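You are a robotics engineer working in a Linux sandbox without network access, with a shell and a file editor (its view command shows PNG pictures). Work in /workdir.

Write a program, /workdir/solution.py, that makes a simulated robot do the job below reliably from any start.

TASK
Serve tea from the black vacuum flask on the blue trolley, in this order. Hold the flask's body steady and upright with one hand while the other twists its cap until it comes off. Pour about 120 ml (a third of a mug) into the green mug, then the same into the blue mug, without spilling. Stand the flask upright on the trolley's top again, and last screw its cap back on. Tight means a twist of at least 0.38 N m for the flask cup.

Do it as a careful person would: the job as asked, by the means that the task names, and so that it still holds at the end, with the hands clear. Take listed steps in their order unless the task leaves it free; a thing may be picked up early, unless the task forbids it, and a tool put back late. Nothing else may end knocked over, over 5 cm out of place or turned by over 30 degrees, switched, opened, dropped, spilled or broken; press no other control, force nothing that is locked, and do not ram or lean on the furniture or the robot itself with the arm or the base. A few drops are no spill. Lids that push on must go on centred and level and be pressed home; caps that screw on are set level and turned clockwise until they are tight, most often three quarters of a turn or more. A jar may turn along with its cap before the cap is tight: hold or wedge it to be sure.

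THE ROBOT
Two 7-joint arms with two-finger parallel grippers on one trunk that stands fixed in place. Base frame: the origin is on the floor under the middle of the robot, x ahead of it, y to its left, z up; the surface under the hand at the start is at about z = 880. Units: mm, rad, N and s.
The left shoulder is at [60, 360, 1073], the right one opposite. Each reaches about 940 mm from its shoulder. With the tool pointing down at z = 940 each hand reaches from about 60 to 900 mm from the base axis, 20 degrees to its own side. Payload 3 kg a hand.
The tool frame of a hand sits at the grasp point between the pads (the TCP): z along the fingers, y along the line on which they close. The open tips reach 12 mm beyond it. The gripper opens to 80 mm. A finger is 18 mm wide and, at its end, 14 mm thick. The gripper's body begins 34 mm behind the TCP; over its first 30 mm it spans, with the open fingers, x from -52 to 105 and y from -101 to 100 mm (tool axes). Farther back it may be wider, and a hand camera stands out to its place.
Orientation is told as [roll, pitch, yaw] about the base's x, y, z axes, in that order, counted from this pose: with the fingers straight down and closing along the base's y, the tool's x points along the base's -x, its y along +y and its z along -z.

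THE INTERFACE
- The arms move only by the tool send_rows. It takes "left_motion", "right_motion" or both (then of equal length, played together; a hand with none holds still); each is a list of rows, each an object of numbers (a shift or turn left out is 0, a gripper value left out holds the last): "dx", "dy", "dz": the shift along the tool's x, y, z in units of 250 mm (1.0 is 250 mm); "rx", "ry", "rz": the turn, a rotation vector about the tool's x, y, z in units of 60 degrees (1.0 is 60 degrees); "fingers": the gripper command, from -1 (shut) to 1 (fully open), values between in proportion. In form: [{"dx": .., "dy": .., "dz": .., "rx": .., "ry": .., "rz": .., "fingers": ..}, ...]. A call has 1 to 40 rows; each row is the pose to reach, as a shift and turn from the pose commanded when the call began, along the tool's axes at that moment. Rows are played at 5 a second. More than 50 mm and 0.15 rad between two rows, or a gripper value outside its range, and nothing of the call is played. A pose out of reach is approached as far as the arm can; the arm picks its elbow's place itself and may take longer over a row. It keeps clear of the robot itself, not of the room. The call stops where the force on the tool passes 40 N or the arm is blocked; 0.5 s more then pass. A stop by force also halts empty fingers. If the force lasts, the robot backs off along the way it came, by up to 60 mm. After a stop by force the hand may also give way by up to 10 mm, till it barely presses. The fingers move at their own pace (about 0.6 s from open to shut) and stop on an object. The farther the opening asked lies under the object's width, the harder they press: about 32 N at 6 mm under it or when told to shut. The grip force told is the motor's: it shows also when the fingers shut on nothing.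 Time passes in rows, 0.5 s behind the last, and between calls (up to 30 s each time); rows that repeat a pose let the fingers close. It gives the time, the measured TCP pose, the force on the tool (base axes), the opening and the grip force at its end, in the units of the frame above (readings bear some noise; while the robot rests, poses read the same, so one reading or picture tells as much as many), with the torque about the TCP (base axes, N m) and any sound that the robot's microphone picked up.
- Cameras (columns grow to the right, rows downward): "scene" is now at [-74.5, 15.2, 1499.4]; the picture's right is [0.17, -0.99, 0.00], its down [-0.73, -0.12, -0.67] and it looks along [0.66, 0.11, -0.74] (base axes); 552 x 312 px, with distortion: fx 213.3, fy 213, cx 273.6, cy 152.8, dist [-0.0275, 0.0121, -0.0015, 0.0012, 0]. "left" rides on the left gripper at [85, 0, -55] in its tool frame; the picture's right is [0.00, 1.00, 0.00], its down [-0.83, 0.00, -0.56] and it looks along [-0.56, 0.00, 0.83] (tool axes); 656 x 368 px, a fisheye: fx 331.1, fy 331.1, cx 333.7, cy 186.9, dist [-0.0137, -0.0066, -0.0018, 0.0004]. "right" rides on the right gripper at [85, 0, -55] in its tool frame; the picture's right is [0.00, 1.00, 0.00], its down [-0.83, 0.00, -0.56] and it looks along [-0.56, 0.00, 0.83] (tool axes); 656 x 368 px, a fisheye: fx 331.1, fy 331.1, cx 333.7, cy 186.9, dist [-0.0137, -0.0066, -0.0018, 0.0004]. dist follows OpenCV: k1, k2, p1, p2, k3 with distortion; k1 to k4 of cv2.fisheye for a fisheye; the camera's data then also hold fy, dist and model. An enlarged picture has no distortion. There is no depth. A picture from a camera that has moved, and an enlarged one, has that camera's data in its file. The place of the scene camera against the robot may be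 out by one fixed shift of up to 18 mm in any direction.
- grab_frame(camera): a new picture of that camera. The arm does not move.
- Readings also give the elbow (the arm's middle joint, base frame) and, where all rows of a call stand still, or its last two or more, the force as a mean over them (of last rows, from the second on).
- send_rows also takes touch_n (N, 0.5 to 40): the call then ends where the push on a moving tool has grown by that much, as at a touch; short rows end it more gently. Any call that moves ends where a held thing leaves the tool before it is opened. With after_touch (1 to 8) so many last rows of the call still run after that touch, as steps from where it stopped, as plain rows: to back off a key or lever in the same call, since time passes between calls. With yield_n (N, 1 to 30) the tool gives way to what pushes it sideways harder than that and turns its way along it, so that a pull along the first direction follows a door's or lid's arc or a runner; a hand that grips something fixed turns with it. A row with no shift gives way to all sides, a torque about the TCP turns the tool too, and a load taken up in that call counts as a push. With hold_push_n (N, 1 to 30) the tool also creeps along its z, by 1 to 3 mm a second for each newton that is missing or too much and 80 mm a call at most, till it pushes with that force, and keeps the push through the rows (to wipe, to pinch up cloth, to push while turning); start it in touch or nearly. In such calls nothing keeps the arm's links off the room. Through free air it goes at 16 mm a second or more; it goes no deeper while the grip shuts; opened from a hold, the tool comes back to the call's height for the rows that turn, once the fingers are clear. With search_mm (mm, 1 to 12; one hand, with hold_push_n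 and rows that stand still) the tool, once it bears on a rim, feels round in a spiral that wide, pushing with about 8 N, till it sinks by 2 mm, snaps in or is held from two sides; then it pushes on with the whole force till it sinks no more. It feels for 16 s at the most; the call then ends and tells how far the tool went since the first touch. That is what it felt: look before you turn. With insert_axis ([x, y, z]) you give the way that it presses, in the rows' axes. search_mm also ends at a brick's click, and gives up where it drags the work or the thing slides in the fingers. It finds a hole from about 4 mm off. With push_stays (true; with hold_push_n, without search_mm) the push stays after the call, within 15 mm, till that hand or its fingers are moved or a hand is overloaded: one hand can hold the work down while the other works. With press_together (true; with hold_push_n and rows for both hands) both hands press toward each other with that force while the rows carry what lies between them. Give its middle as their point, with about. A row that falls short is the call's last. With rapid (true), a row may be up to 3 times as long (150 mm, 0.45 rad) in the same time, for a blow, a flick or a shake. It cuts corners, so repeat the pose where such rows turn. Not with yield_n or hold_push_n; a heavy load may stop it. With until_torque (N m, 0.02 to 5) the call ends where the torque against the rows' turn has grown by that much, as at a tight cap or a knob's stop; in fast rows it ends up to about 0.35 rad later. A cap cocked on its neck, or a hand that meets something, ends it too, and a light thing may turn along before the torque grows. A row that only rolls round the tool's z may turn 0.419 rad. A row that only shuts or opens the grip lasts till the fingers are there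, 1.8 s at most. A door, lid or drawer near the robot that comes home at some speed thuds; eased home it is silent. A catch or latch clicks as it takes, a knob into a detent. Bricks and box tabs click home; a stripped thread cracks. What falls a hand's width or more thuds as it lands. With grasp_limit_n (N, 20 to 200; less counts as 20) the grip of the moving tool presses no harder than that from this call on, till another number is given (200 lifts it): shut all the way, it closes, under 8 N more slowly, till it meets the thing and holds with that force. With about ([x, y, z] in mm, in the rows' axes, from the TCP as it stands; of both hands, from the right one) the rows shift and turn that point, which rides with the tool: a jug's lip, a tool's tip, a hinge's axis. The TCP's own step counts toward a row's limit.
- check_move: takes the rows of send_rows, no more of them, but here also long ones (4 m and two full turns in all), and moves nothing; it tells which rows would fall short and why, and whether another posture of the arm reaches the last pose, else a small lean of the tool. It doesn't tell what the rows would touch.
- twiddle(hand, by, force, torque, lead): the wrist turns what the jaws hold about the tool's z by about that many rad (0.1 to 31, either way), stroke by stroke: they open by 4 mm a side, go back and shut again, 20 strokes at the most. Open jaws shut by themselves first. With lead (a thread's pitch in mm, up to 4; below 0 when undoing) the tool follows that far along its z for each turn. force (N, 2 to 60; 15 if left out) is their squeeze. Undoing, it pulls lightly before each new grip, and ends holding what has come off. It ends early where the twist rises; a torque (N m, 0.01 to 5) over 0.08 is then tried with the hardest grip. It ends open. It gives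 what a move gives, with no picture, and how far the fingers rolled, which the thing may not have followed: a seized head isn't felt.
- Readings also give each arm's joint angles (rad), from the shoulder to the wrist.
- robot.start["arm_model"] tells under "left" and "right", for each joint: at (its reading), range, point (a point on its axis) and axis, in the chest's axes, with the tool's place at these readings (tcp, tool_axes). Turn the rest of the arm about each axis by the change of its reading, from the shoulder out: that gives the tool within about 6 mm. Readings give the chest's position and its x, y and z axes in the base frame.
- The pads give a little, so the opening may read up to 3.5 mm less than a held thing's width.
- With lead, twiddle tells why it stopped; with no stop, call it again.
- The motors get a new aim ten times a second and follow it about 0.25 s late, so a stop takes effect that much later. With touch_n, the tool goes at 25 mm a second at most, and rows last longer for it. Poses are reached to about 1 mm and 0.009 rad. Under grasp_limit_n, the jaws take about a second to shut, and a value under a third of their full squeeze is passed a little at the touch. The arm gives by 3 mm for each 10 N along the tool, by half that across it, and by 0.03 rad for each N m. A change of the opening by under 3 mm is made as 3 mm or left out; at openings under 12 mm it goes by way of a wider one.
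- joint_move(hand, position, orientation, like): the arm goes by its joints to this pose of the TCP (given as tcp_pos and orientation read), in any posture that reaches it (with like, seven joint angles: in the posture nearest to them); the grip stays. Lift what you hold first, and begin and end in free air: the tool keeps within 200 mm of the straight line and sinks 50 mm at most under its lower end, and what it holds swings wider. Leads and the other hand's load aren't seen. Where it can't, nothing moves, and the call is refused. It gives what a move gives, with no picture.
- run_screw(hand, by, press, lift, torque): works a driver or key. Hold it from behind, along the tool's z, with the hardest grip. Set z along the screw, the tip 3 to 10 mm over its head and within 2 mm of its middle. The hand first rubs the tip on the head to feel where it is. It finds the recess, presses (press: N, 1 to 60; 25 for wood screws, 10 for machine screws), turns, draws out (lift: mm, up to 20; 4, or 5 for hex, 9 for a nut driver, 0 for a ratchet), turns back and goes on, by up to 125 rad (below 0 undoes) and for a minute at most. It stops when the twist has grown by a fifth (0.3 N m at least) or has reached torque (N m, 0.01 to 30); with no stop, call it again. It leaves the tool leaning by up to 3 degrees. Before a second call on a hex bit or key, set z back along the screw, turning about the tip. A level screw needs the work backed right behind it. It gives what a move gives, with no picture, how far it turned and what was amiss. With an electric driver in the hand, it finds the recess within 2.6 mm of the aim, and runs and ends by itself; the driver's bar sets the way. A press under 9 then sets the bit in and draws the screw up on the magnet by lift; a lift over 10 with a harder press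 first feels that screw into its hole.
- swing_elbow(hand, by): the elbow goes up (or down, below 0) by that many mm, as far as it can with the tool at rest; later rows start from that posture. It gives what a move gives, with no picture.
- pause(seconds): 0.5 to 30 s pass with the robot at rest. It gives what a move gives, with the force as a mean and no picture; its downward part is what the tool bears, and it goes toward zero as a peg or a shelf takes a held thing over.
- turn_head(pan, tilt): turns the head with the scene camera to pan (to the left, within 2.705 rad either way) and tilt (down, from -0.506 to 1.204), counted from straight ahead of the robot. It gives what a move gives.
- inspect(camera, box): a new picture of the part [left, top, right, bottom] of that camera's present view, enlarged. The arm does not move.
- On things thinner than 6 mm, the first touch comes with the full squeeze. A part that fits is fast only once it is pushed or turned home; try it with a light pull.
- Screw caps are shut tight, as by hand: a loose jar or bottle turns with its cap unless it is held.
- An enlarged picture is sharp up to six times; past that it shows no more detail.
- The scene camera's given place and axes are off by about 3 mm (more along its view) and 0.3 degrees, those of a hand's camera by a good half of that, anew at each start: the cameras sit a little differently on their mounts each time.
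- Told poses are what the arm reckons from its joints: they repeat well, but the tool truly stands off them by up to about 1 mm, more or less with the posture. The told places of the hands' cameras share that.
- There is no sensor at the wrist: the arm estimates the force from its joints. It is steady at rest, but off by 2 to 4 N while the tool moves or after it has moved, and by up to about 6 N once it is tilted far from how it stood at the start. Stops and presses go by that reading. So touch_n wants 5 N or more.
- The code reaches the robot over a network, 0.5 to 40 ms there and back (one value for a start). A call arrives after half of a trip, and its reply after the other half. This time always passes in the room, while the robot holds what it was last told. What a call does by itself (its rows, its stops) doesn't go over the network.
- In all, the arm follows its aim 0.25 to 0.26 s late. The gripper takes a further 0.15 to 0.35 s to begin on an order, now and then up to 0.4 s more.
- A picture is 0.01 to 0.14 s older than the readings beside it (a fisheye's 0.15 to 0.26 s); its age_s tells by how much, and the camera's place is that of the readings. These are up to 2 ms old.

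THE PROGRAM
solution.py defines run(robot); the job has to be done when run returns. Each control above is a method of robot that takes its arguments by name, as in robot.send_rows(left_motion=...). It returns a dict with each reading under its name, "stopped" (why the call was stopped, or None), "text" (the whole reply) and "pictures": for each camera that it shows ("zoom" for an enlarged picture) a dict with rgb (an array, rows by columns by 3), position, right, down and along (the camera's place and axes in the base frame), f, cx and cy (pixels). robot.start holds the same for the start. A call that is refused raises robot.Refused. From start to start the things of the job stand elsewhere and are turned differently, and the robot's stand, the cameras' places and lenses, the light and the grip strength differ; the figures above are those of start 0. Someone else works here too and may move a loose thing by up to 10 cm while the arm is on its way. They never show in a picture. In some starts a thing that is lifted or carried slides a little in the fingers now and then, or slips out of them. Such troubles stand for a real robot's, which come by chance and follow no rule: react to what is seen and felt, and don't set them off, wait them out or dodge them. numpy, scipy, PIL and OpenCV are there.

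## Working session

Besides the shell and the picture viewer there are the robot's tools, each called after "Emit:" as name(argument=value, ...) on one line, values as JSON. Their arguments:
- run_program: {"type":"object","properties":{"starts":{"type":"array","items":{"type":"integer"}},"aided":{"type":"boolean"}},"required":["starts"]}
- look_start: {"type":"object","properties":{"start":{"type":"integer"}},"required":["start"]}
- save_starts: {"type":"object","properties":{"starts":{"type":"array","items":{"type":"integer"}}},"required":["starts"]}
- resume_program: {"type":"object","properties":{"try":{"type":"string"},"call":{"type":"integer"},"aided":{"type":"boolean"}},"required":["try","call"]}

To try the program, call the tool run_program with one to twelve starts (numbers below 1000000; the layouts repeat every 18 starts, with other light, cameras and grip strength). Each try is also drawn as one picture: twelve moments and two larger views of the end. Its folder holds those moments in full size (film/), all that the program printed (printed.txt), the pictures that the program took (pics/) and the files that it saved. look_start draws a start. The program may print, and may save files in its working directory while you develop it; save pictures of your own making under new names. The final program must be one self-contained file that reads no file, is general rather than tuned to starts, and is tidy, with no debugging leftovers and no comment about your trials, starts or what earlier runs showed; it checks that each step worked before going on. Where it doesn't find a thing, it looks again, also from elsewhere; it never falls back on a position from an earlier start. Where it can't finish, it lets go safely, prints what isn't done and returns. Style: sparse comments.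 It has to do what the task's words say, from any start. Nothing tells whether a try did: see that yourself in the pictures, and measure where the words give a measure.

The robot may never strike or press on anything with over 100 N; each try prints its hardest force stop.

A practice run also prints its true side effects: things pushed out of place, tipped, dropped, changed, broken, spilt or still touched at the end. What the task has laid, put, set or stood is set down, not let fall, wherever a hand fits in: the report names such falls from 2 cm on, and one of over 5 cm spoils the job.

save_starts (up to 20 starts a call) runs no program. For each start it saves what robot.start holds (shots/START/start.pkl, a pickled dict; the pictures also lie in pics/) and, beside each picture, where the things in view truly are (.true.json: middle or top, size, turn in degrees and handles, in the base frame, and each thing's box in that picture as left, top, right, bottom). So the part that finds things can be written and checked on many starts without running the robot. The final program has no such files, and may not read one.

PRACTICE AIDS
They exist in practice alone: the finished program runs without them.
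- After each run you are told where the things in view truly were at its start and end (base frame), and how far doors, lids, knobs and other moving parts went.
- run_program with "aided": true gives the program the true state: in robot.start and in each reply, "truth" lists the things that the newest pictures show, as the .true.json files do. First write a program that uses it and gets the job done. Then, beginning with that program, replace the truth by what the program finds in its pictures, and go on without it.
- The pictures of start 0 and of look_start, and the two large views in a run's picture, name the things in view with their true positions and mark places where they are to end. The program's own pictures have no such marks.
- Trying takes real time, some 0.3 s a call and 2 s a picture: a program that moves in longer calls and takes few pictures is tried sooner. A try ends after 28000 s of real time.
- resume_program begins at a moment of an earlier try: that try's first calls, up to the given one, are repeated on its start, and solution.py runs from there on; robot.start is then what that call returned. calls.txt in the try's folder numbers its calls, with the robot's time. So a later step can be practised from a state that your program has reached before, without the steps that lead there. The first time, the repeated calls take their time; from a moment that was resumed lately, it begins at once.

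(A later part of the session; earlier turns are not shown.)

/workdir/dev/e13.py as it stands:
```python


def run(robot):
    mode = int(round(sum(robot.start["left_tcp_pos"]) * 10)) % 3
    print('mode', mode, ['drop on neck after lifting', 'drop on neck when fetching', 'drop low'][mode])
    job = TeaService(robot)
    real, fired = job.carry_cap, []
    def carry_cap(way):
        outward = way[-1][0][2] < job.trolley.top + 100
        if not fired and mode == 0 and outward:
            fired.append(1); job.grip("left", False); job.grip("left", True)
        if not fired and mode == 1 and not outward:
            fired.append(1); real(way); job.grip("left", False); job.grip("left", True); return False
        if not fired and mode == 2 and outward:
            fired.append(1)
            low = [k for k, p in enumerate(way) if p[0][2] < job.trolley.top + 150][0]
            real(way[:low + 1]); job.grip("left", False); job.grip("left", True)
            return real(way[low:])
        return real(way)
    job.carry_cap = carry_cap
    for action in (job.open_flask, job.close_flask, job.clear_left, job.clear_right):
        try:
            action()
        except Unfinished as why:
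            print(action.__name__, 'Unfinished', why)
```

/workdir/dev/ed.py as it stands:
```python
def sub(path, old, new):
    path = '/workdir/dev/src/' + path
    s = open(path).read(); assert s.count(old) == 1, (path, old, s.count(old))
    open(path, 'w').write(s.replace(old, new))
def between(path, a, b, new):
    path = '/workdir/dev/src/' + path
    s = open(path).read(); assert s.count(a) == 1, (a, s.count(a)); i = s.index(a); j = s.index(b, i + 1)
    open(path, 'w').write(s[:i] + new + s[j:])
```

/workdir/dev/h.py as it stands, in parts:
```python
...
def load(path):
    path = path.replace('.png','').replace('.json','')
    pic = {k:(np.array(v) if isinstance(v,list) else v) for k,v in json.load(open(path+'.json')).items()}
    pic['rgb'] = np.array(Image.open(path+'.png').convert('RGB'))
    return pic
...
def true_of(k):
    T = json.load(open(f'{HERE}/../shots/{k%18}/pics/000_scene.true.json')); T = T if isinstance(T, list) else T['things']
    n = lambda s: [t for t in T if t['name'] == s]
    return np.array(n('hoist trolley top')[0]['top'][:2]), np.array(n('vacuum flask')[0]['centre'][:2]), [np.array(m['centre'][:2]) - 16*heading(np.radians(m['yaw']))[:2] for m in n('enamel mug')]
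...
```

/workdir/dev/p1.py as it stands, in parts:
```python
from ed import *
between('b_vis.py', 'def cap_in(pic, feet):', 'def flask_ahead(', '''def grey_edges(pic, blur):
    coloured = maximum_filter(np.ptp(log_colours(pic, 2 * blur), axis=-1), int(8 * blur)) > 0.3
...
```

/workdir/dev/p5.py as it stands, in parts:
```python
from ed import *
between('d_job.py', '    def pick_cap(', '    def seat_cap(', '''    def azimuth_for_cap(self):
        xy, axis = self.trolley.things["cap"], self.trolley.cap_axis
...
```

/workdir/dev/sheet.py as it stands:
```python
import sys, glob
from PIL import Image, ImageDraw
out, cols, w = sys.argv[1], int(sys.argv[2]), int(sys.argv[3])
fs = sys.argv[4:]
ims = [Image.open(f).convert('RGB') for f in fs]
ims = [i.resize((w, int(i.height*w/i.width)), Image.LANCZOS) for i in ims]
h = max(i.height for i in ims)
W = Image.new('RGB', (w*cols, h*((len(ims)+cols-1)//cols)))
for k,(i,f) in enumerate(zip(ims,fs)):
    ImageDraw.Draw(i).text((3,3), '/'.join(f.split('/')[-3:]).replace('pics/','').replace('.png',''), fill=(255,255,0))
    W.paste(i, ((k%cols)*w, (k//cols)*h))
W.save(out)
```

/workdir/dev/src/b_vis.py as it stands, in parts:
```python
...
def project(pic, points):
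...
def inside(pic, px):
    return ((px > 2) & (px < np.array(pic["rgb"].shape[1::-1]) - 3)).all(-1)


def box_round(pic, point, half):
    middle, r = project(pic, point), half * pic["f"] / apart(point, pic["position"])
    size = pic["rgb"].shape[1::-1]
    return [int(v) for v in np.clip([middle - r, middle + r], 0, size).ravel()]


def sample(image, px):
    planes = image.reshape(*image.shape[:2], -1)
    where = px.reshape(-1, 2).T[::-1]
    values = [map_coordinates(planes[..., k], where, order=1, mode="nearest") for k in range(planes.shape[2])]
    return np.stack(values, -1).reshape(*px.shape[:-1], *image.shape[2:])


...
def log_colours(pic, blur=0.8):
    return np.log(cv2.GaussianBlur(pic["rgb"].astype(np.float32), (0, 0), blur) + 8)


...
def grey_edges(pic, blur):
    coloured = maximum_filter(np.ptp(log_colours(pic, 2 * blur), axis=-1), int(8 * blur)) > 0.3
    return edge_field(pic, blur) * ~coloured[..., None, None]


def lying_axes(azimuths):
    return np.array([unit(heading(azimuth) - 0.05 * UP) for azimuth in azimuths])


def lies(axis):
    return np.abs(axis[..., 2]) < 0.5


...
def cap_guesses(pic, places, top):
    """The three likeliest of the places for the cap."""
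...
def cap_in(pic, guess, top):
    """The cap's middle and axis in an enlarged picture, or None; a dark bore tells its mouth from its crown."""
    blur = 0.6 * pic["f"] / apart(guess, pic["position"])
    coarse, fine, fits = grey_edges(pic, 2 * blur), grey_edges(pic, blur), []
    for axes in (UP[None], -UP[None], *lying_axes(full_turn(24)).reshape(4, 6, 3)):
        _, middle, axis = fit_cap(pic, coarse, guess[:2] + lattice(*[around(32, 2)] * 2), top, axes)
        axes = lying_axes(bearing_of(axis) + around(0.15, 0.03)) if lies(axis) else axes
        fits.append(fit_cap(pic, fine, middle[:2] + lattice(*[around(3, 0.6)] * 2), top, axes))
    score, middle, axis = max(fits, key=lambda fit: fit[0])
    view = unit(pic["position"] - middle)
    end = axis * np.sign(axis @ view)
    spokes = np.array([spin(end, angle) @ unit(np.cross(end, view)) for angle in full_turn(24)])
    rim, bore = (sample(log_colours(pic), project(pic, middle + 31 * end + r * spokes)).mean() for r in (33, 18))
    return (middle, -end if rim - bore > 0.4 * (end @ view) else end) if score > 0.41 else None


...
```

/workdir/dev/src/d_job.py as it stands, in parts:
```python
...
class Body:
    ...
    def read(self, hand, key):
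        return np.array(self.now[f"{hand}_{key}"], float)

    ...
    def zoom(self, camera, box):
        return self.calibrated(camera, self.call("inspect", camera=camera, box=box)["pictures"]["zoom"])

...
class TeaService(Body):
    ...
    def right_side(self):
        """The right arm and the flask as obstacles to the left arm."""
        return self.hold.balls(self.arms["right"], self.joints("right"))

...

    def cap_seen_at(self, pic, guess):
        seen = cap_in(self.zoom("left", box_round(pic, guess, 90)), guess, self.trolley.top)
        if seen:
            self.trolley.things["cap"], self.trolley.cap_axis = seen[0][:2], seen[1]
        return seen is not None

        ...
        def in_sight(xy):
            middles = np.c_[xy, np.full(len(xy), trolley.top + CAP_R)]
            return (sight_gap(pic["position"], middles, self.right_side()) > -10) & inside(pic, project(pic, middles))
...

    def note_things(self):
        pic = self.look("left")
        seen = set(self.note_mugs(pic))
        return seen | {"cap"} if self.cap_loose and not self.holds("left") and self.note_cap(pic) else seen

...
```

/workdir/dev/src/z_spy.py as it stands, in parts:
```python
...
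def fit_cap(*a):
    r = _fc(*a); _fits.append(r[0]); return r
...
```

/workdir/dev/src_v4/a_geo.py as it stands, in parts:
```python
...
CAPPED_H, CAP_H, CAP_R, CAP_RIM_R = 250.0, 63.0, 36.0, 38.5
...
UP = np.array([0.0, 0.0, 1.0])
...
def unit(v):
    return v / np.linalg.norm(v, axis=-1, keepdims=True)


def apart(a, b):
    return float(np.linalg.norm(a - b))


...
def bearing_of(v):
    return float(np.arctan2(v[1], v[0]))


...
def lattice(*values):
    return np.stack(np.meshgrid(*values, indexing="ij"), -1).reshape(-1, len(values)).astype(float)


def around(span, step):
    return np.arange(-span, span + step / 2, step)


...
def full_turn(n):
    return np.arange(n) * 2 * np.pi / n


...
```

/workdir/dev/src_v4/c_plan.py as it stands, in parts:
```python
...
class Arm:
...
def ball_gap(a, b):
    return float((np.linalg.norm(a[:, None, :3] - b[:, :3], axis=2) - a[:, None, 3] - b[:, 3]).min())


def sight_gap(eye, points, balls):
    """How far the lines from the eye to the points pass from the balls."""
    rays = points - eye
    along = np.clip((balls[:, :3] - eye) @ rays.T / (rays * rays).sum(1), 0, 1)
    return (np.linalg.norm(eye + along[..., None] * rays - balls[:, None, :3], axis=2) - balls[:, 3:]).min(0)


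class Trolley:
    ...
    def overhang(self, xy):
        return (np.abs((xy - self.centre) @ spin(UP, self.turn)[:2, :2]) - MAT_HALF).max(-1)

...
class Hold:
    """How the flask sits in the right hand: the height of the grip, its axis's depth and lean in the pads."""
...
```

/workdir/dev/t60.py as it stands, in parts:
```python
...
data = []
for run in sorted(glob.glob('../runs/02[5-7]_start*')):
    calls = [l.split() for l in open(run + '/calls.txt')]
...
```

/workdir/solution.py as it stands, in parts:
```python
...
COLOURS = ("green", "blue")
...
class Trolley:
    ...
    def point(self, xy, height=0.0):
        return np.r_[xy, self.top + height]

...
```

Emit:
run_program(starts=[0,1,2,4,5,7,9,10,11,12,13,15], aided=true)

```text
start 0: the program ran to its end; ended at 203 s after 136 calls; force stops 0; side effects: none; picture: runs/028_start0/film.png
truly, at the start (base frame, mm): vacuum flask middle [475.0, -66.0, 1002.0], turned -3.0 degrees; enamel mug middle [492.0, 143.0, 923.0], turned -106.0 degrees; enamel mug middle [735.0, 83.0, 923.0], turned 1.0 degrees; hoist trolley top top [650.0, -20.0, 883.0], turned 90.0 degrees; flask cup middle [475.0, -66.0, 1102.0], turned -3.0 degrees
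truly, at the end (base frame, mm): vacuum flask middle [441.0, -169.0, 1002.0], turned -3.0 degrees; enamel mug middle [492.0, 143.0, 923.0], turned -106.0 degrees; enamel mug middle [735.0, 83.0, 923.0], turned 1.0 degrees; hoist trolley top top [650.0, -20.0, 883.0], turned 90.0 degrees; flask cup middle [441.0, -169.0, 1102.0], turned 106.0 degrees
mode 2 drop low
Cap: turned 348 degrees, up to 0.64 N m

start 1: the program ran to its end; ended at 200 s after 146 calls; force stops 0; side effects: none; picture: runs/028_start1/film.png
truly, at the start (base frame, mm): vacuum flask middle [463.0, -77.0, 1002.0], turned 34.0 degrees; enamel mug middle [386.0, 125.0, 923.0], turned -122.0 degrees; enamel mug middle [610.0, 123.0, 923.0], turned -64.0 degrees; hoist trolley top top [600.0, -20.0, 883.0], turned 90.0 degrees; flask cup middle [463.0, -77.0, 1102.0], turned 34.0 degrees
truly, at the end (base frame, mm): vacuum flask middle [463.0, -77.0, 1002.0], turned 34.0 degrees; enamel mug middle [386.0, 125.0, 923.0], turned -122.0 degrees; enamel mug middle [610.0, 123.0, 923.0], turned -64.0 degrees; hoist trolley top top [600.0, -20.0, 883.0], turned 90.0 degrees; flask cup middle [463.0, -77.0, 1102.0], turned -175.0 degrees
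mode 0 drop on neck after lifting
Cap: turned 354 degrees, up to 0.65 N m

start 2: the program ran to its end; ended at 177 s after 122 calls; force stops 0; side effects: none; picture: runs/028_start2/film.png
truly, at the start (base frame, mm): vacuum flask middle [377.0, -89.0, 1002.0], turned -31.0 degrees; enamel mug middle [547.0, 7.0, 923.0], turned 28.0 degrees; enamel mug middle [512.0, -194.0, 923.0], turned -78.0 degrees; hoist trolley top top [550.0, -70.0, 883.0], turned 90.0 degrees; flask cup middle [377.0, -89.0, 1102.0], turned -31.0 degrees
truly, at the end (base frame, mm): vacuum flask middle [377.0, -89.0, 1002.0], turned -32.0 degrees; enamel mug middle [547.0, 7.0, 923.0], turned 28.0 degrees; enamel mug middle [512.0, -194.0, 923.0], turned -78.0 degrees; hoist trolley top top [550.0, -70.0, 883.0], turned 90.0 degrees; flask cup middle [377.0, -89.0, 1102.0], turned 85.0 degrees
mode 0 drop on neck after lifting
Cap: turned 355 degrees, up to 0.62 N m

start 4: the program ran to its end; ended at 232 s after 184 calls; force stops 0; side effects: none; picture: runs/028_start4/film.png
truly, at the start (base frame, mm): vacuum flask middle [350.0, -212.0, 1002.0], turned 28.0 degrees; enamel mug middle [371.0, 120.0, 923.0], turned 85.0 degrees; enamel mug middle [679.0, -34.0, 923.0], turned 152.0 degrees; hoist trolley top top [550.0, -20.0, 883.0], turned 90.0 degrees; flask cup middle [350.0, -212.0, 1102.0], turned 28.0 degrees
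truly, at the end (base frame, mm): vacuum flask middle [418.0, -113.0, 1002.0], turned 19.0 degrees; enamel mug middle [371.0, 120.0, 923.0], turned 85.0 degrees; enamel mug middle [679.0, -34.0, 923.0], turned 152.0 degrees; hoist trolley top top [550.0, -20.0, 883.0], turned 90.0 degrees; flask cup middle [418.0, -113.0, 1106.0], turned 57.0 degrees
mode 1 drop on neck when fetching
close_flask Unfinished the cap was not found or could not be gripped

start 5: the program ran to its end; ended at 181 s after 144 calls; force stops 0; side effects: none; picture: runs/028_start5/film.png
truly, at the start (base frame, mm): vacuum flask middle [396.0, -183.0, 1002.0], turned 63.0 degrees; enamel mug middle [510.0, 123.0, 923.0], turned 42.0 degrees; enamel mug middle [746.0, -16.0, 923.0], turned 139.0 degrees; hoist trolley top top [650.0, -20.0, 883.0], turned 90.0 degrees; flask cup middle [396.0, -183.0, 1102.0], turned 63.0 degrees
truly, at the end (base frame, mm): vacuum flask middle [520.0, -168.0, 1002.0], turned 44.0 degrees; enamel mug middle [510.0, 123.0, 923.0], turned 42.0 degrees; enamel mug middle [746.0, -16.0, 923.0], turned 139.0 degrees; hoist trolley top top [650.0, -20.0, 883.0], turned 90.0 degrees; flask cup middle [520.0, -168.0, 1106.0], turned 78.0 degrees
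mode 1 drop on neck when fetching
close_flask Unfinished the cap was not found or could not be gripped

start 7: the program ran to its end; ended at 288 s after 212 calls; force stops 0; side effects: none; picture: runs/028_start7/film.png
truly, at the start (base frame, mm): vacuum flask middle [623.0, -39.0, 1002.0], turned -144.0 degrees; enamel mug middle [476.0, 17.0, 923.0], turned -94.0 degrees; enamel mug middle [723.0, 133.0, 923.0], turned -40.0 degrees; hoist trolley top top [600.0, -20.0, 883.0], turned 90.0 degrees; flask cup middle [623.0, -39.0, 1102.0], turned -144.0 degrees
truly, at the end (base frame, mm): vacuum flask middle [390.0, -166.0, 1002.0], turned -143.0 degrees; enamel mug middle [476.0, 17.0, 923.0], turned -94.0 degrees; enamel mug middle [723.0, 133.0, 923.0], turned -40.0 degrees; hoist trolley top top [600.0, -20.0, 883.0], turned 90.0 degrees; flask cup middle [390.0, -166.0, 1102.0], turned 75.0 degrees
mode 1 drop on neck when fetching
Cap: turned 351 degrees, up to 0.62 N m

start 9: the program ran to its end; ended at 148 s after 122 calls; force stops 0; side effects: none; picture: runs/028_start9/film.png
truly, at the start (base frame, mm): vacuum flask middle [432.0, -56.0, 1002.0], turned 25.0 degrees; enamel mug middle [687.0, 109.0, 923.0], turned -39.0 degrees; enamel mug middle [722.0, -116.0, 923.0], turned -139.0 degrees; hoist trolley top top [650.0, -20.0, 883.0], turned 90.0 degrees; flask cup middle [432.0, -56.0, 1102.0], turned 25.0 degrees
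truly, at the end (base frame, mm): vacuum flask middle [437.0, -168.0, 1002.0], turned 14.0 degrees; enamel mug middle [687.0, 109.0, 923.0], turned -39.0 degrees; enamel mug middle [722.0, -116.0, 923.0], turned -139.0 degrees; hoist trolley top top [650.0, -20.0, 883.0], turned 90.0 degrees; flask cup middle [437.0, -168.0, 1098.0], turned -22.0 degrees
mode 1 drop on neck when fetching
close_flask Unfinished the cap was not found or could not be gripped

start 10: the program ran to its end; ended at 149 s after 138 calls; force stops 0; side effects: none; picture: runs/028_start10/film.png
truly, at the start (base frame, mm): vacuum flask middle [538.0, -221.0, 1002.0], turned 152.0 degrees; enamel mug middle [555.0, 77.0, 923.0], turned 3.0 degrees; enamel mug middle [699.0, -56.0, 923.0], turned -10.0 degrees; hoist trolley top top [600.0, -70.0, 883.0], turned 90.0 degrees; flask cup middle [538.0, -221.0, 1102.0], turned 152.0 degrees
truly, at the end (base frame, mm): vacuum flask middle [390.0, -215.0, 1002.0], turned 152.0 degrees; enamel mug middle [555.0, 77.0, 923.0], turned 3.0 degrees; enamel mug middle [699.0, -56.0, 923.0], turned -10.0 degrees; hoist trolley top top [600.0, -70.0, 883.0], turned 90.0 degrees; flask cup middle [390.0, -215.0, 1106.0], turned 155.0 degrees
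mode 0 drop on neck after lifting
close_flask Unfinished the cap was not found or could not be gripped

start 11: the program ran to its end; ended at 190 s after 125 calls; force stops 0; side effects: none; picture: runs/028_start11/film.png
truly, at the start (base frame, mm): vacuum flask middle [337.0, -176.0, 1002.0], turned -72.0 degrees; enamel mug middle [425.0, 61.0, 923.0], turned 167.0 degrees; enamel mug middle [582.0, 163.0, 923.0], turned 11.0 degrees; hoist trolley top top [600.0, 30.0, 883.0], turned 90.0 degrees; flask cup middle [337.0, -176.0, 1102.0], turned -72.0 degrees
truly, at the end (base frame, mm): vacuum flask middle [337.0, -176.0, 1002.0], turned -73.0 degrees; enamel mug middle [425.0, 61.0, 923.0], turned 167.0 degrees; enamel mug middle [582.0, 163.0, 923.0], turned 11.0 degrees; hoist trolley top top [600.0, 30.0, 883.0], turned 90.0 degrees; flask cup middle [337.0, -176.0, 1102.0], turned 51.0 degrees
mode 0 drop on neck after lifting
Cap: turned 360 degrees, up to 0.73 N m

start 12: the program ran to its end; ended at 245 s after 152 calls; force stops 0; side effects: none; picture: runs/028_start12/film.png
truly, at the start (base frame, mm): vacuum flask middle [501.0, -172.0, 1002.0], turned -107.0 degrees; enamel mug middle [552.0, 89.0, 923.0], turned 79.0 degrees; enamel mug middle [876.0, 93.0, 923.0], turned -148.0 degrees; hoist trolley top top [650.0, -20.0, 883.0], turned 90.0 degrees; flask cup middle [501.0, -172.0, 1102.0], turned -107.0 degrees
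truly, at the end (base frame, mm): vacuum flask middle [501.0, -172.0, 1002.0], turned -107.0 degrees; enamel mug middle [552.0, 89.0, 923.0], turned 79.0 degrees; enamel mug middle [876.0, 93.0, 923.0], turned -148.0 degrees; hoist trolley top top [650.0, -20.0, 883.0], turned 90.0 degrees; flask cup middle [501.0, -172.0, 1102.0], turned 34.0 degrees
mode 0 drop on neck after lifting
Cap: turned 342 degrees, up to 0.71 N m

start 13: the program ran to its end; ended at 250 s after 149 calls; force stops 0; side effects: none; picture: runs/028_start13/film.png
truly, at the start (base frame, mm): vacuum flask middle [556.0, -123.0, 1002.0], turned 86.0 degrees; enamel mug middle [379.0, 114.0, 923.0], turned -44.0 degrees; enamel mug middle [719.0, 205.0, 923.0], turned -169.0 degrees; hoist trolley top top [600.0, 30.0, 883.0], turned 90.0 degrees; flask cup middle [556.0, -123.0, 1102.0], turned 86.0 degrees
truly, at the end (base frame, mm): vacuum flask middle [556.0, -121.0, 1002.0], turned 88.0 degrees; enamel mug middle [379.0, 114.0, 923.0], turned -44.0 degrees; enamel mug middle [719.0, 205.0, 923.0], turned -169.0 degrees; hoist trolley top top [600.0, 30.0, 883.0], turned 90.0 degrees; flask cup middle [556.0, -121.0, 1102.0], turned 156.0 degrees
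mode 0 drop on neck after lifting
Cap: turned 341 degrees, up to 0.59 N m

start 15: the program ran to its end; ended at 252 s after 156 calls; force stops 0; side effects: none; picture: runs/028_start15/film.png
truly, at the start (base frame, mm): vacuum flask middle [467.0, -102.0, 1002.0], turned -168.0 degrees; enamel mug middle [509.0, 17.0, 923.0], turned -171.0 degrees; enamel mug middle [668.0, -48.0, 923.0], turned -179.0 degrees; hoist trolley top top [650.0, -20.0, 883.0], turned 90.0 degrees; flask cup middle [467.0, -102.0, 1102.0], turned -168.0 degrees
truly, at the end (base frame, mm): vacuum flask middle [467.0, -103.0, 1002.0], turned -168.0 degrees; enamel mug middle [509.0, 17.0, 923.0], turned -171.0 degrees; enamel mug middle [668.0, -48.0, 923.0], turned -179.0 degrees; hoist trolley top top [650.0, -20.0, 883.0], turned 90.0 degrees; flask cup middle [467.0, -103.0, 1102.0], turned -19.0 degrees
mode 1 drop on neck when fetching
Cap: turned 356 degrees, up to 0.58 N m
```

```bash
cd /workdir; for s in 4 5 9 10; do echo == $s; grep -v "mugs_in\|MOVED\|HELD vac\|> carry\|STOP\|flask_in_hand" runs/028_start$s/dev.txt | awk '/> fetch_cap|> lower_cap/ && !a {a=1} a' | cut -c1-150 | tail -n +8 | head -64; done
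```

```text
== 4
#64 t=89.6 > find_cap
   #68 t=91.3 cap_in = ([549.47  31.46 917.36], [0. 0. 1.])
      guess [549.47  30.86 921.86] [] scores [0.71 0.51 0.38 0.37 0.43 0.44]
   #68 t=91.3 find_cap = True
#68 t=91.3 > azimuth_for_cap
   #68 t=91.3 azimuth_for_cap = 2.09
#68 t=91.3 > pick_cap
#68 t=91.3 > azimuth_for_cap
   #68 t=91.3 azimuth_for_cap = 2.09
   #73 t=96.6 cap_in = ([548.67  31.46 917.36], [0. 0. 1.])
      guess [549.47  31.46 921.86] [] scores [0.65 0.53 0.41 0.39 0.47 0.47]
      #76 t=103.7 HELD flask cup [-0.55 -0.06  8.3 ] tilt 0 at [549.  31. 914.] open 70.6 force 40.7
   #76 t=103.7 pick_cap = ([548.67  31.46 922.86], ..)
#79 t=114.8 > find_cap
   #84 t=120.3 cap_in = ([ 353.2  -201.    921.86], [ 0.4   0.92 -0.05])
      guess [ 351.   -177.    921.86] [0.4] scores [0.42 0.45 0.48 0.42 0.45 0.38]
   #84 t=120.3 find_cap = True
#84 t=120.3 > azimuth_for_cap
#84 t=120.3 > make_room
#85 t=123.2 > stand_flask
   #88 t=124.2 plan_stand = None
   #88 t=124.2 plan_stand = ([ 422.   -111.    885.86], ..)
   #110 t=137.4 carry = True
#112 t=138.4 > put_down
#117 t=143.5 > close_on_flask
   #121 t=147.2 close_on_flask = True
   #121 t=147.2 make_room = True
#121 t=147.2 > find_cap
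   #124 t=148.9 plan_view = (-0.70, ([ 244.33 -109.64 1296.36], ..))
   #128 t=152.6 cap_in = None
      guess [ 353.2  -201.    921.86] [] scores [0.28 0.26 0.29 0.31 0.26 0.31]
   #129 t=152.6 cap_in = None
      guess [ 711.   -182.    921.86] [0.64] scores [0.25 0.31 0.37 0.38 0.4  0.35]
   #130 t=152.6 cap_in = None
      guess [711.   138.   921.86] [0.47] scores [0.29 0.31 0.39 0.34 0.34 0.32]
   #131 t=152.6 cap_in = None
      guess [711.    58.   921.86] [0.41] scores [0.34 0.34 0.4  0.31 0.31 0.35]
   #132 t=160.3 plan_view = (-2.09, ([ 622.06  101.08 1296.36], ..))
   #136 t=164.6 plan_view = (-1.22, ([ 304.59  -67.45 1296.36], ..))
   #140 t=167.8 cap_in = None
      guess [ 353.2  -201.    921.86] [] scores [0.31 0.25 0.33 0.29 0.27 0.27]
   #141 t=167.8 cap_in = ([755.   117.   921.86], [-0.26  0.96  0.05])
      guess [731.   113.   921.86] [0.41] scores [0.34 0.38 0.43 0.4  0.41 0.46]
   #142 t=172.0 find_cap = True
#142 t=172.0 > azimuth_for_cap
   #142 t=172.0 azimuth_for_cap = 1.83
#142 t=172.0 > pick_cap
#142 t=172.0 > azimuth_for_cap
   #142 t=172.0 azimuth_for_cap = 1.83
   #147 t=176.7 cap_in = None
      guess [755.   117.   921.86] [] scores [0.14 0.16 0.15 0.16 0.18 0.18]
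#150 t=183.8 > find_cap
   #157 t=192.3 cap_in = None
      guess [755.   117.   921.86] [] scores [0.16 0.18 0.21 0.21 0.21 0.18]
   #158 t=192.3 cap_in = None
      guess [ 481.   -167.    921.86] [0.4] scores [0.27 0.26 0.29 0.3  0.3  0.29]
   #159 t=192.3 cap_in = None
      guess [ 501.   -107.    921.86] [0.39] scores [0.31 0.29 0.25 0.3  0.25 0.32]
   #160 t=192.3 cap_in = None
      guess [341.     8.   921.86] [0.33] scores [0.25 0.25 0.25 0.22 0.25 0.23]
   #160 t=192.3 plan_view = (0.70, ([ 646.13   25.64 1296.36], ..))
   #164 t=203.4 cap_in = None
      guess [755.   117.   921.86] [] scores [0.09 0.13 0.16 0.14 0.15 0.14]
   #165 t=203.4 cap_in = None
== 5
#63 t=90.5 > find_cap
   #67 t=92.3 cap_in = ([673.25  99.36 917.39], [0. 0. 1.])
      guess [673.85  99.36 921.89] [] scores [0.61 0.53 0.43 0.41 0.4  0.45]
   #67 t=92.3 find_cap = True
#67 t=92.3 > azimuth_for_cap
   #67 t=92.3 azimuth_for_cap = 2.36
#67 t=92.3 > pick_cap
#67 t=92.3 > azimuth_for_cap
   #67 t=92.3 azimuth_for_cap = 2.36
   #72 t=97.9 cap_in = ([673.65  99.36 917.39], [0. 0. 1.])
      guess [673.25  99.36 921.89] [] scores [0.71 0.5  0.5  0.4  0.5  0.52]
      #75 t=104.8 HELD flask cup [-0.87  0.87  9.  ] tilt 0 at [675.  99. 914.] open 72.4 force 32.7
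   #75 t=104.8 pick_cap = ([673.65  99.36 922.89], ..)
#79 t=117.9 > find_cap
   #84 t=123.4 cap_in = None
      guess [ 837.   -119.    921.89] [0.38] scores [0.21 0.21 0.2  0.24 0.2  0.21]
   #85 t=123.4 cap_in = ([ 402.   -174.2   921.89], [ 0.4   0.92 -0.05])
      guess [ 437.   -194.    921.89] [0.37] scores [0.28 0.37 0.46 0.31 0.34 0.35]
   #85 t=123.4 find_cap = True
#85 t=123.4 > azimuth_for_cap
#85 t=123.4 > make_room
#86 t=127.8 > stand_flask
   #89 t=128.9 plan_stand = None
   #89 t=128.9 plan_stand = ([ 518.   -168.    885.89], ..)
   #111 t=142.8 carry = True
   #114 t=143.8 cap_in = None
      guess [ 402.   -174.2   921.89] [] scores [0.24 0.24 0.24 0.19 0.21 0.2 ]
   #115 t=143.8 cap_in = None
      guess [ 842.   -119.    921.89] [0.37] scores [0.21 0.21 0.22 0.23 0.22 0.21]
   #116 t=143.8 cap_in = None
      guess [452.    11.   921.89] [0.32] scores [0.2  0.19 0.24 0.2  0.2  0.24]
   #117 t=143.8 cap_in = None
      guess [537.    41.   917.39] [0.31] scores [0.19 0.21 0.23 0.22 0.2  0.23]
#117 t=143.8 > put_down
#122 t=154.8 > close_on_flask
   #126 t=158.6 close_on_flask = True
   #126 t=158.6 make_room = True
#126 t=158.6 > find_cap
   #130 t=160.3 cap_in = None
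      guess [ 402.   -174.2   921.89] [] scores [0.19 0.19 0.21 0.18 0.22 0.2 ]
   #131 t=160.3 cap_in = None
      guess [ 817.   -134.    921.89] [0.33] scores [0.22 0.22 0.22 0.22 0.24 0.24]
   #132 t=160.3 cap_in = None
      guess [ 447.   -179.    921.89] [0.33] scores [0.19 0.24 0.22 0.24 0.24 0.22]
   #133 t=160.3 cap_in = None
      guess [ 737.   -119.    921.89] [0.32] scores [0.18 0.15 0.24 0.19 0.2  0.22]
   #133 t=160.3 plan_view = (-1.75, ([ 426.68  -34.23 1296.39], ..))
   #137 t=169.6 cap_in = None
      guess [ 402.   -174.2   921.89] [] scores [0.14 0.13 0.19 0.17 0.22 0.19]
   #138 t=169.6 cap_in = ([ 902.   -218.    921.89], [-0.92 -0.4   0.05])
      guess [ 887.   -199.    921.89] [0.42] scores [0.39 0.33 0.42 0.39 0.39 0.41]
   #139 t=173.8 find_cap = True
#139 t=173.8 > azimuth_for_cap
#139 t=173.8 > make_room
   #139 t=173.8 make_room = False
#139 ! fetch_cap Unfinished('the cap was not found or could not be gripped')
#139 t=173.8 > clear_left
#139 t=173.8 > clear_right
== 9
#61 t=85.6 > find_cap
   #65 t=87.4 cap_in = ([473.27 105.52 917.93], [0. 0. 1.])
      guess [473.27 104.92 922.43] [] scores [0.5  0.43 0.4  0.35 0.37 0.37]
   #65 t=87.4 find_cap = True
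#65 t=87.4 > azimuth_for_cap
   #65 t=87.4 azimuth_for_cap = 1.05
#65 t=87.4 > pick_cap
#65 t=87.4 > azimuth_for_cap
   #65 t=87.4 azimuth_for_cap = 1.05
   #70 t=93.1 cap_in = ([472.67 104.32 917.93], [0. 0. 1.])
      guess [473.27 105.52 922.43] [] scores [0.59 0.42 0.44 0.36 0.39 0.44]
      #73 t=99.8 HELD flask cup [-0.03 -0.19 10.2 ] tilt 0 at [472. 104. 914.] open 71.6 force 32.0
   #73 t=99.8 pick_cap = ([472.67 104.32 923.43], ..)
#76 t=108.2 > find_cap
   #81 t=113.2 cap_in = None
      guess [ 832.   -159.    922.43] [0.45] scores [0.23 0.18 0.27 0.22 0.27 0.26]
   #82 t=113.2 cap_in = ([ 740.8  -137.    922.43], [0.58 0.82 0.05])
      guess [ 762.   -164.    917.93] [0.44] scores [0.31 0.3  0.51 0.49 0.52 0.5 ]
   #82 t=113.2 find_cap = True
#82 t=113.2 > azimuth_for_cap
#82 t=113.2 > make_room
#83 t=117.4 > stand_flask
   #86 t=118.4 cap_in = ([ 745.8  -134.2   922.43], [ 0.62  0.78 -0.05])
      guess [ 740.8  -137.    922.43] [] scores [0.32 0.27 0.52 0.48 0.49 0.39]
   #87 t=118.4 plan_stand = None
   #87 t=118.4 plan_stand = ([ 438.   -168.    886.43], ..)
   #101 t=128.0 carry = True
   #104 t=129.0 cap_in = ([ 745.4  -136.    922.43], [ 0.55  0.83 -0.05])
      guess [ 745.8  -134.2   922.43] [] scores [0.23 0.26 0.53 0.49 0.49 0.4 ]
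#104 t=129.0 > put_down
#109 t=134.8 > close_on_flask
   #113 t=138.4 close_on_flask = True
   #113 t=138.4 make_room = True
#113 t=138.4 > find_cap
   #117 t=140.2 cap_in = ([ 742.4  -137.4   922.43], [0.58 0.82 0.05])
      guess [ 745.4  -136.    922.43] [] scores [0.29 0.25 0.49 0.51 0.51 0.48]
   #117 t=140.2 find_cap = True
#117 t=140.2 > azimuth_for_cap
#117 t=140.2 > make_room
   #117 t=140.2 make_room = False
#117 ! fetch_cap Unfinished('the cap was not found or could not be gripped')
#117 t=140.2 > clear_left
#117 t=140.2 > clear_right
== 10
   #87 t=99.0 cap_in = None
      guess [ 754.   -172.    921.25] [0.33] scores [0.17 0.14 0.15 0.14 0.16 0.16]
   #87 t=99.0 plan_view = (0.17, ([ 459.03  -91.68 1295.74], ..))
   #91 t=109.2 cap_in = None
      guess [ 754.   -127.    921.25] [0.39] scores [0.17 0.24 0.2  0.23 0.2  0.24]
   #92 t=109.2 cap_in = ([719.6  -50.   921.25], [-0.64  0.77  0.05])
      guess [754.   -52.   916.75] [0.38] scores [0.23 0.21 0.39 0.48 0.44 0.49]
   #93 t=115.4 find_cap = True
#94 t=116.1 > fetch_cap
#94 t=116.1 > find_cap
   #98 t=117.8 cap_in = ([691.   -75.   921.25], [-1.   -0.    0.05])
      guess [719.6  -50.   921.25] [] scores [0.35 0.3  0.57 0.51 0.52 0.54]
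   #98 t=117.8 find_cap = True
#98 t=117.8 > azimuth_for_cap
#98 t=117.8 > make_room
#99 t=119.4 > stand_flask
   #102 t=120.4 cap_in = ([692.   -68.6  921.25], [ 0.42  0.91 -0.05])
      guess [691.   -75.   921.25] [] scores [0.32 0.29 0.55 0.49 0.5  0.52]
   #103 t=120.4 plan_stand = None
   #103 t=120.4 plan_stand = ([ 390.   -216.    885.25], ..)
   #117 t=129.6 carry = True
   #120 t=130.7 cap_in = ([691.   -75.2  921.25], [-1.    0.03  0.05])
      guess [692.   -68.6  921.25] [] scores [0.33 0.28 0.54 0.5  0.51 0.53]
#120 t=130.7 > put_down
#125 t=136.5 > close_on_flask
   #129 t=139.7 close_on_flask = True
   #129 t=139.7 make_room = True
#129 t=139.7 > find_cap
   #133 t=141.4 cap_in = ([690.2  -70.8  921.25], [0.37 0.93 0.05])
      guess [691.   -75.2  921.25] [] scores [0.32 0.29 0.53 0.52 0.57 0.52]
   #133 t=141.4 find_cap = True
#133 t=141.4 > azimuth_for_cap
#133 t=141.4 > make_room
   #133 t=141.4 make_room = False
#133 ! fetch_cap Unfinished('the cap was not found or could not be gripped')
#133 t=141.4 > clear_left
#133 t=141.4 > clear_right
```

```bash
cd /workdir/dev; sed -i "s/02\[5-7\]_start/02[5-8]_start/" t60.py; python3 t60.py; cat > t65.py <<'E'
from h import *
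import re
D = pickle.load(open('capdata.pkl', 'rb'))
F = []
for d in D:
    if '028' in d['run'] and d['res'] != 'None':
        xy = np.array([float(x) for x in re.search(r'\[([^]]*)\]', d['res']).group(1).split()])
        if d['true'] is None or apart(xy, np.array(d['true']['centre'])) > 15: F.append(d['file'])
print(' '.join(F))
E
python3 sheet.py /tmp/s.png 5 320 $(python3 t65.py)
```

```text
344
```

View /tmp/s.png

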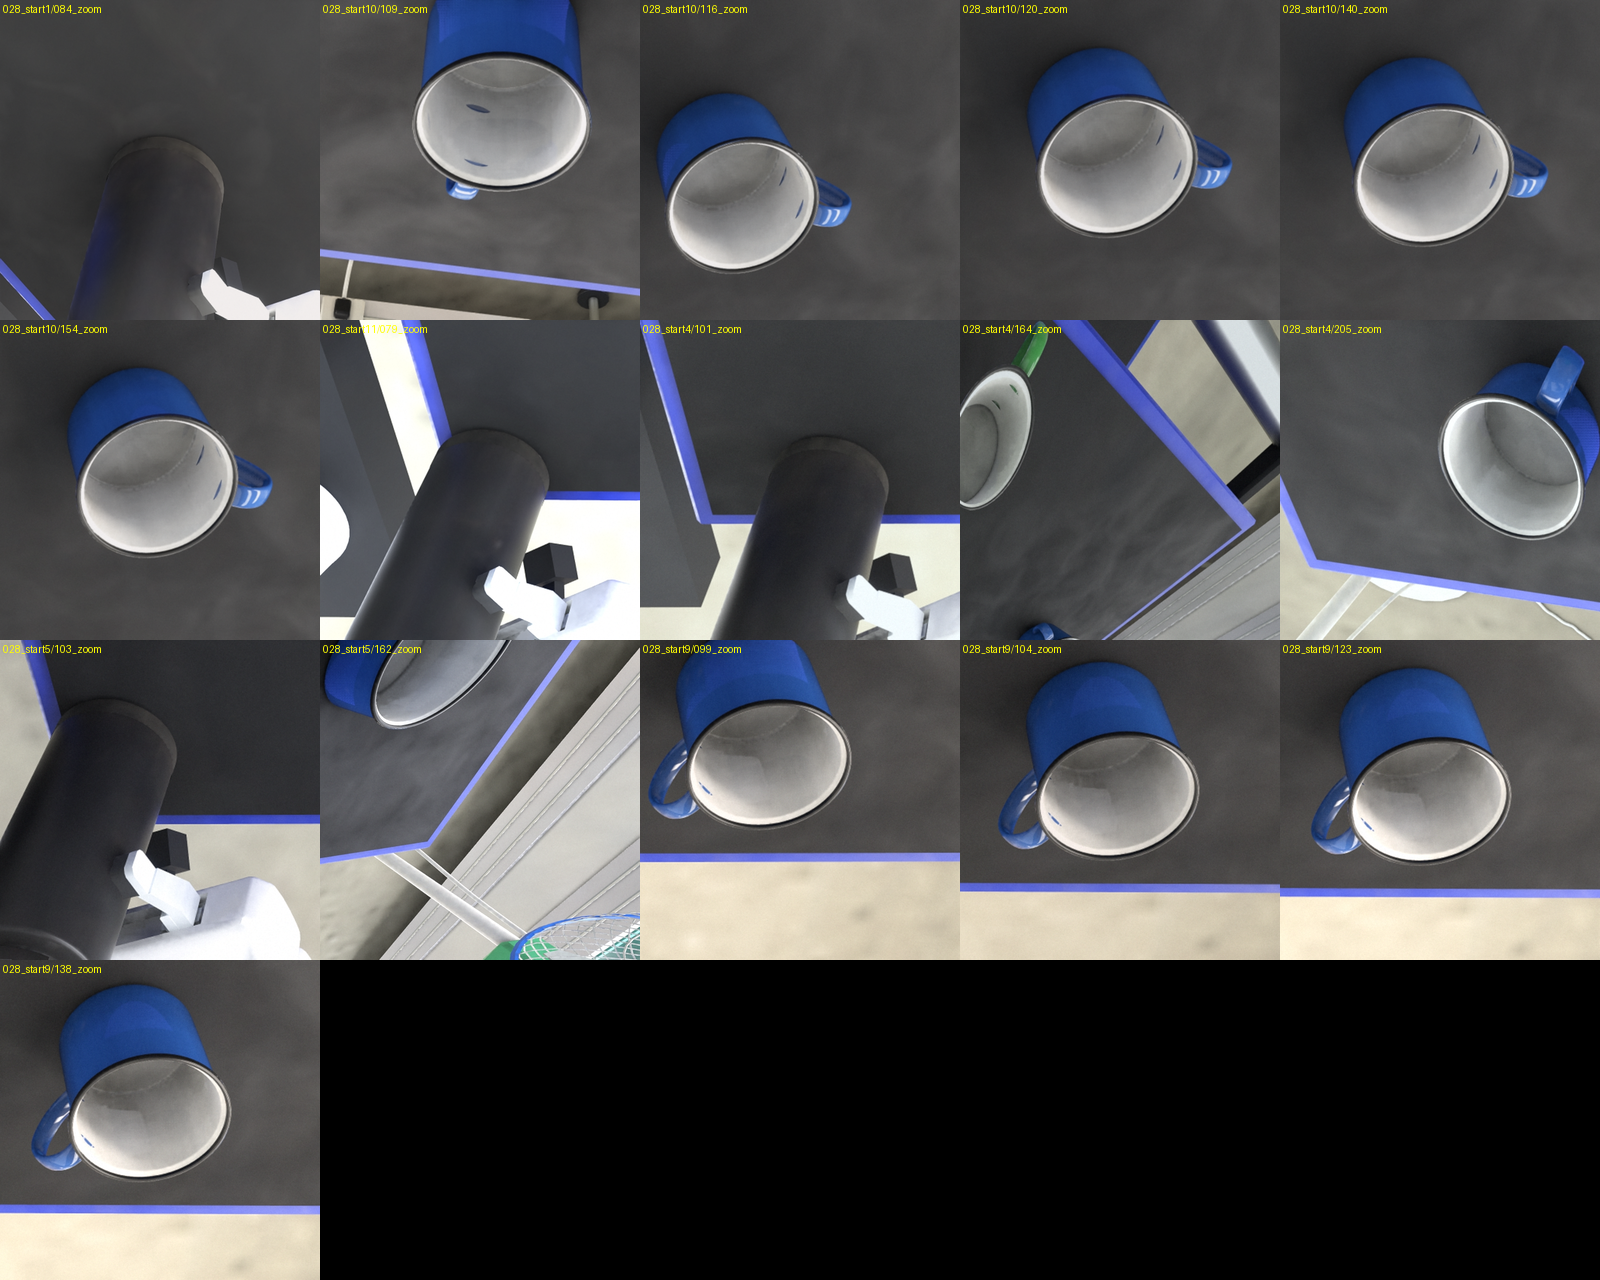

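```bash
cd /workdir/dev; cat > t66.py <<'E'
from h import *
part = int(sys.argv[1])
D = pickle.load(open('capdata.pkl', 'rb'))
def fits_of(pic, guess, top):
    blur = 0.6 * pic["f"] / apart(guess, pic["position"])
    coarse, fine, fits = grey_edges(pic, 2 * blur), grey_edges(pic, blur), []
    for axes in (UP[None], -UP[None], *lying_axes(full_turn(24)).reshape(4, 6, 3)):
        _, middle, axis = fit_cap(pic, coarse, guess[:2] + lattice(*[around(32, 2)] * 2), top, axes)
        axes = lying_axes(bearing_of(axis) + around(0.15, 0.03)) if lies(axis) else axes
        fits.append(fit_cap(pic, fine, middle[:2] + lattice(*[around(3, 0.6)] * 2), top, axes))
    return fits
out = {}
for d in D[part::2]:
    pic = load(d['file']); pic['position'] = d['pos']
    out[d['file']] = fits_of(pic, d['guess'], d['top'])
pickle.dump(out, open(f'/tmp/fits{part}.pkl', 'wb'))
E
(python3 t66.py 0 & python3 t66.py 1; wait)
cat > t67.py <<'E'
from h import *
D = pickle.load(open('capdata.pkl', 'rb')); FITS = pickle.load(open('/tmp/fits0.pkl', 'rb')) | pickle.load(open('/tmp/fits1.pkl', 'rb'))
rows = []; arms = {}
for d in D:
    pic = load(d['file']); pic['position'] = d['pos']
    score, middle, axis = max(FITS[d['file']], key=lambda f: f[0])
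    if score < 0.36: continue
    k = int(d['run'].split('start')[1]); cen, fl, mugs = true_of(k)
    if k not in arms: arms[k] = Arm(pickle.load(open(f'../shots/{k%18}/start.pkl', 'rb')), 'right')
    balls = np.vstack([Hold().balls(arms[k], np.array(d['r']['right_joint angles'])), [[*m, d['top'] + 45, 48] for m in mugs]])
    sg = sight_gap(pic['position'], middle[None], balls)[0]; bg = ball_gap(np.r_[middle, CAP_R][None], balls); oh = Trolley(cen, 0.0).overhang(middle[:2])
    T = d['true']; err = 999 if T is None else apart(np.array(T['centre']), middle)
    view = unit(pic['position'] - middle); u = unit(np.cross(view, UP)); v = np.cross(view, u)
    g = lattice(around(32, 2), around(32, 2)); g = g[np.linalg.norm(g, axis=1) < 31]
    c = sample(log_colours(pic, 1.5), project(pic, middle + g[:, :1] * u + g[:, 1:] * v)).mean(1)
    rng = np.percentile(c, 97) - np.percentile(c, 3)
    rows.append((err < 15, score, err, sg, bg, oh, rng, os.path.relpath(d['file'], '../runs'), T and T['tilt']))
good = [r for r in rows if r[0]]; bad = [r for r in rows if not r[0]]
print(len(good), len(bad))
f = lambda r: f'{r[1]:.2f} err {r[2]:.0f} sight {r[3]:.0f} ball {r[4]:.0f} over {r[5]:.0f} range {r[6]:.2f} {r[7]} {r[8]}'
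for name, i in (('score', 1), ('sight', 3), ('ball', 4), ('range', 6)):
    print('lowest good', name); [print(f(r)) for r in sorted(good, key=lambda r: r[i])[:6]]
print('bad'); [print(f(r)) for r in sorted(bad, key=lambda r: -r[1])]
E
python3 t67.py
```

```text
217 26
lowest good score
0.43 err 3 sight 11 ball 31 over -151 range 1.66 025_start36/pics/130_zoom.png 0
0.43 err 3 sight 11 ball 31 over -151 range 1.65 025_start36/pics/140_zoom.png 0
0.45 err 10 sight 14 ball 28 over -156 range 1.59 025_start36/pics/134_zoom.png 0
0.47 err 4 sight 133 ball 97 over -65 range 0.69 027_start9/pics/107_zoom.png 90
0.49 err 4 sight 39 ball 16 over -194 range 0.65 027_start11/pics/137_zoom.png 90
0.50 err 3 sight 38 ball 16 over -193 range 0.67 027_start11/pics/098_zoom.png 90
lowest good sight
0.43 err 3 sight 11 ball 31 over -151 range 1.65 025_start36/pics/140_zoom.png 0
0.43 err 3 sight 11 ball 31 over -151 range 1.66 025_start36/pics/130_zoom.png 0
0.45 err 10 sight 14 ball 28 over -156 range 1.59 025_start36/pics/134_zoom.png 0
0.65 err 3 sight 20 ball 50 over -151 range 1.35 025_start36/pics/413_zoom.png 0
0.59 err 4 sight 21 ball 46 over -151 range 1.33 025_start36/pics/299_zoom.png 0
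0.63 err 3 sight 24 ball 36 over -151 range 1.36 025_start36/pics/267_zoom.png 0
lowest good ball
0.61 err 4 sight 35 ball -1 over -118 range 1.86 027_start10/pics/124_zoom.png 180
0.65 err 4 sight 36 ball 0 over -118 range 1.84 027_start10/pics/128_zoom.png 180
0.50 err 3 sight 38 ball 16 over -193 range 0.67 027_start11/pics/098_zoom.png 90
0.53 err 4 sight 39 ball 16 over -194 range 0.68 027_start11/pics/103_zoom.png 90
0.49 err 4 sight 39 ball 16 over -194 range 0.65 027_start11/pics/137_zoom.png 90
0.51 err 3 sight 40 ball 18 over -195 range 0.65 027_start11/pics/123_zoom.png 90
lowest good range
0.60 err 2 sight 139 ball 103 over -64 range 0.52 027_start2/pics/130_zoom.png 90
0.59 err 2 sight 138 ball 102 over -64 range 0.55 027_start2/pics/125_zoom.png 90
0.59 err 3 sight 130 ball 94 over -64 range 0.64 027_start9/pics/113_zoom.png 90
0.51 err 3 sight 40 ball 18 over -195 range 0.65 027_start11/pics/123_zoom.png 90
0.49 err 4 sight 39 ball 16 over -194 range 0.65 027_start11/pics/137_zoom.png 90
0.59 err 3 sight 147 ball 114 over -49 range 0.67 027_start2/pics/220_zoom.png 0
bad
0.57 err 295 sight -33 ball -59 over -193 range 0.64 028_start10/pics/116_zoom.png 0
0.57 err 381 sight -36 ball -63 over -194 range 0.58 028_start10/pics/154_zoom.png 0
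0.56 err 346 sight -37 ball -64 over -127 range 0.61 028_start4/pics/205_zoom.png 0
0.55 err 298 sight -37 ball -64 over -192 range 0.55 028_start10/pics/120_zoom.png 0
0.54 err 388 sight -33 ball -59 over -193 range 0.65 028_start10/pics/140_zoom.png 0
0.53 err 364 sight -29 ball -50 over -108 range 0.80 028_start9/pics/123_zoom.png 0
0.52 err 364 sight -29 ball -51 over -107 range 0.88 028_start9/pics/099_zoom.png 0
0.52 err 368 sight -30 ball -52 over -110 range 0.73 028_start9/pics/104_zoom.png 0
0.51 err 354 sight -29 ball -50 over -107 range 0.88 028_start9/pics/138_zoom.png 0
0.49 err 325 sight -27 ball -46 over -164 range 0.56 028_start10/pics/109_zoom.png 0
0.48 err 185 sight -28 ball -64 over -28 range 0.43 028_start11/pics/079_zoom.png 0
0.48 err 185 sight -29 ball -65 over -43 range 0.40 028_start4/pics/101_zoom.png 0
0.46 err 446 sight 105 ball 86 over -79 range 0.67 028_start4/pics/164_zoom.png 0
0.46 err 184 sight -30 ball -66 over -36 range 0.54 028_start5/pics/103_zoom.png 0
0.42 err 428 sight 107 ball 156 over -26 range 0.98 028_start5/pics/162_zoom.png 0
0.41 err 185 sight -29 ball -65 over -156 range 0.48 028_start1/pics/084_zoom.png 0
0.40 err 349 sight -5 ball 82 over -37 range 0.28 028_start4/pics/150_zoom.png 0
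0.40 err 408 sight 43 ball 24 over -91 range 0.71 028_start4/pics/152_zoom.png 0
0.39 err 186 sight -30 ball -66 over -83 range 0.61 028_start13/pics/091_zoom.png 0
0.39 err 206 sight 20 ball 3 over -99 range 0.14 028_start15/pics/106_zoom.png 0
0.39 err 433 sight 113 ball 94 over -71 range 0.23 028_start4/pics/151_zoom.png 0
0.38 err 186 sight -34 ball -70 over -76 range 0.69 028_start13/pics/085_zoom.png 0
0.38 err 593 sight 35 ball 52 over -40 range 0.81 028_start7/pics/160_zoom.png 0
0.37 err 239 sight 9 ball 22 over -22 range 1.38 028_start1/pics/075_zoom.png 0
0.36 err 185 sight -30 ball -66 over -83 range 0.65 028_start12/pics/075_zoom.png 0
0.36 err 205 sight 5 ball -29 over -67 range 1.77 028_start15/pics/114_zoom.png 0
```

```bash
cd /workdir/dev; python3 - <<'E'
from ed import *
sub('b_vis.py', 'if score > 0.41 else None', 'if score > 0.45 else None')
between('d_job.py', '    def cap_seen_at(self', '    def note_things(self', '''    def in_sight(self, pic, places):
        """At which of the places on the top a cap would show, past the mugs, the flask and the right arm."""
        trolley = self.trolley
        middles = np.c_[places, np.full(len(places), trolley.top + CAP_R)]
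        balls = np.vstack([self.right_side(), *(np.r_[trolley.point(trolley.things[c], 45), 48] for c in COLOURS)])
        return (sight_gap(pic["position"], middles, balls) > 0) & inside(pic, project(pic, middles))

    def cap_seen_at(self, pic, guess):
        seen = cap_in(self.zoom("left", box_round(pic, guess, 90)), guess, self.trolley.top)
        if seen is None or not self.in_sight(pic, [seen[0][:2]]).all():
            return False
        self.trolley.things["cap"], self.trolley.cap_axis = seen[0][:2], seen[1]
        return True

    def note_cap(self, pic):
        """Looks closely at the cap's last place and, where that is empty, at the likeliest others; True if seen."""
        trolley = self.trolley
        if "cap" in trolley.things:
            if not self.in_sight(pic, [trolley.things["cap"]]).all():
                return False
            if self.cap_seen_at(pic, trolley.point(trolley.things["cap"], CAP_R)):
                return True
        places = trolley.places(trolley.centre, 5, 10)
        guesses = cap_guesses(pic, places[self.in_sight(pic, places)], trolley.top)
        return any(self.cap_seen_at(pic, guess) for guess in guesses)

''')
E
./mk.sh e13.py; python3 -c "import ast; ast.parse(open('/workdir/solution.py').read())"
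```

```text
(no output)
```

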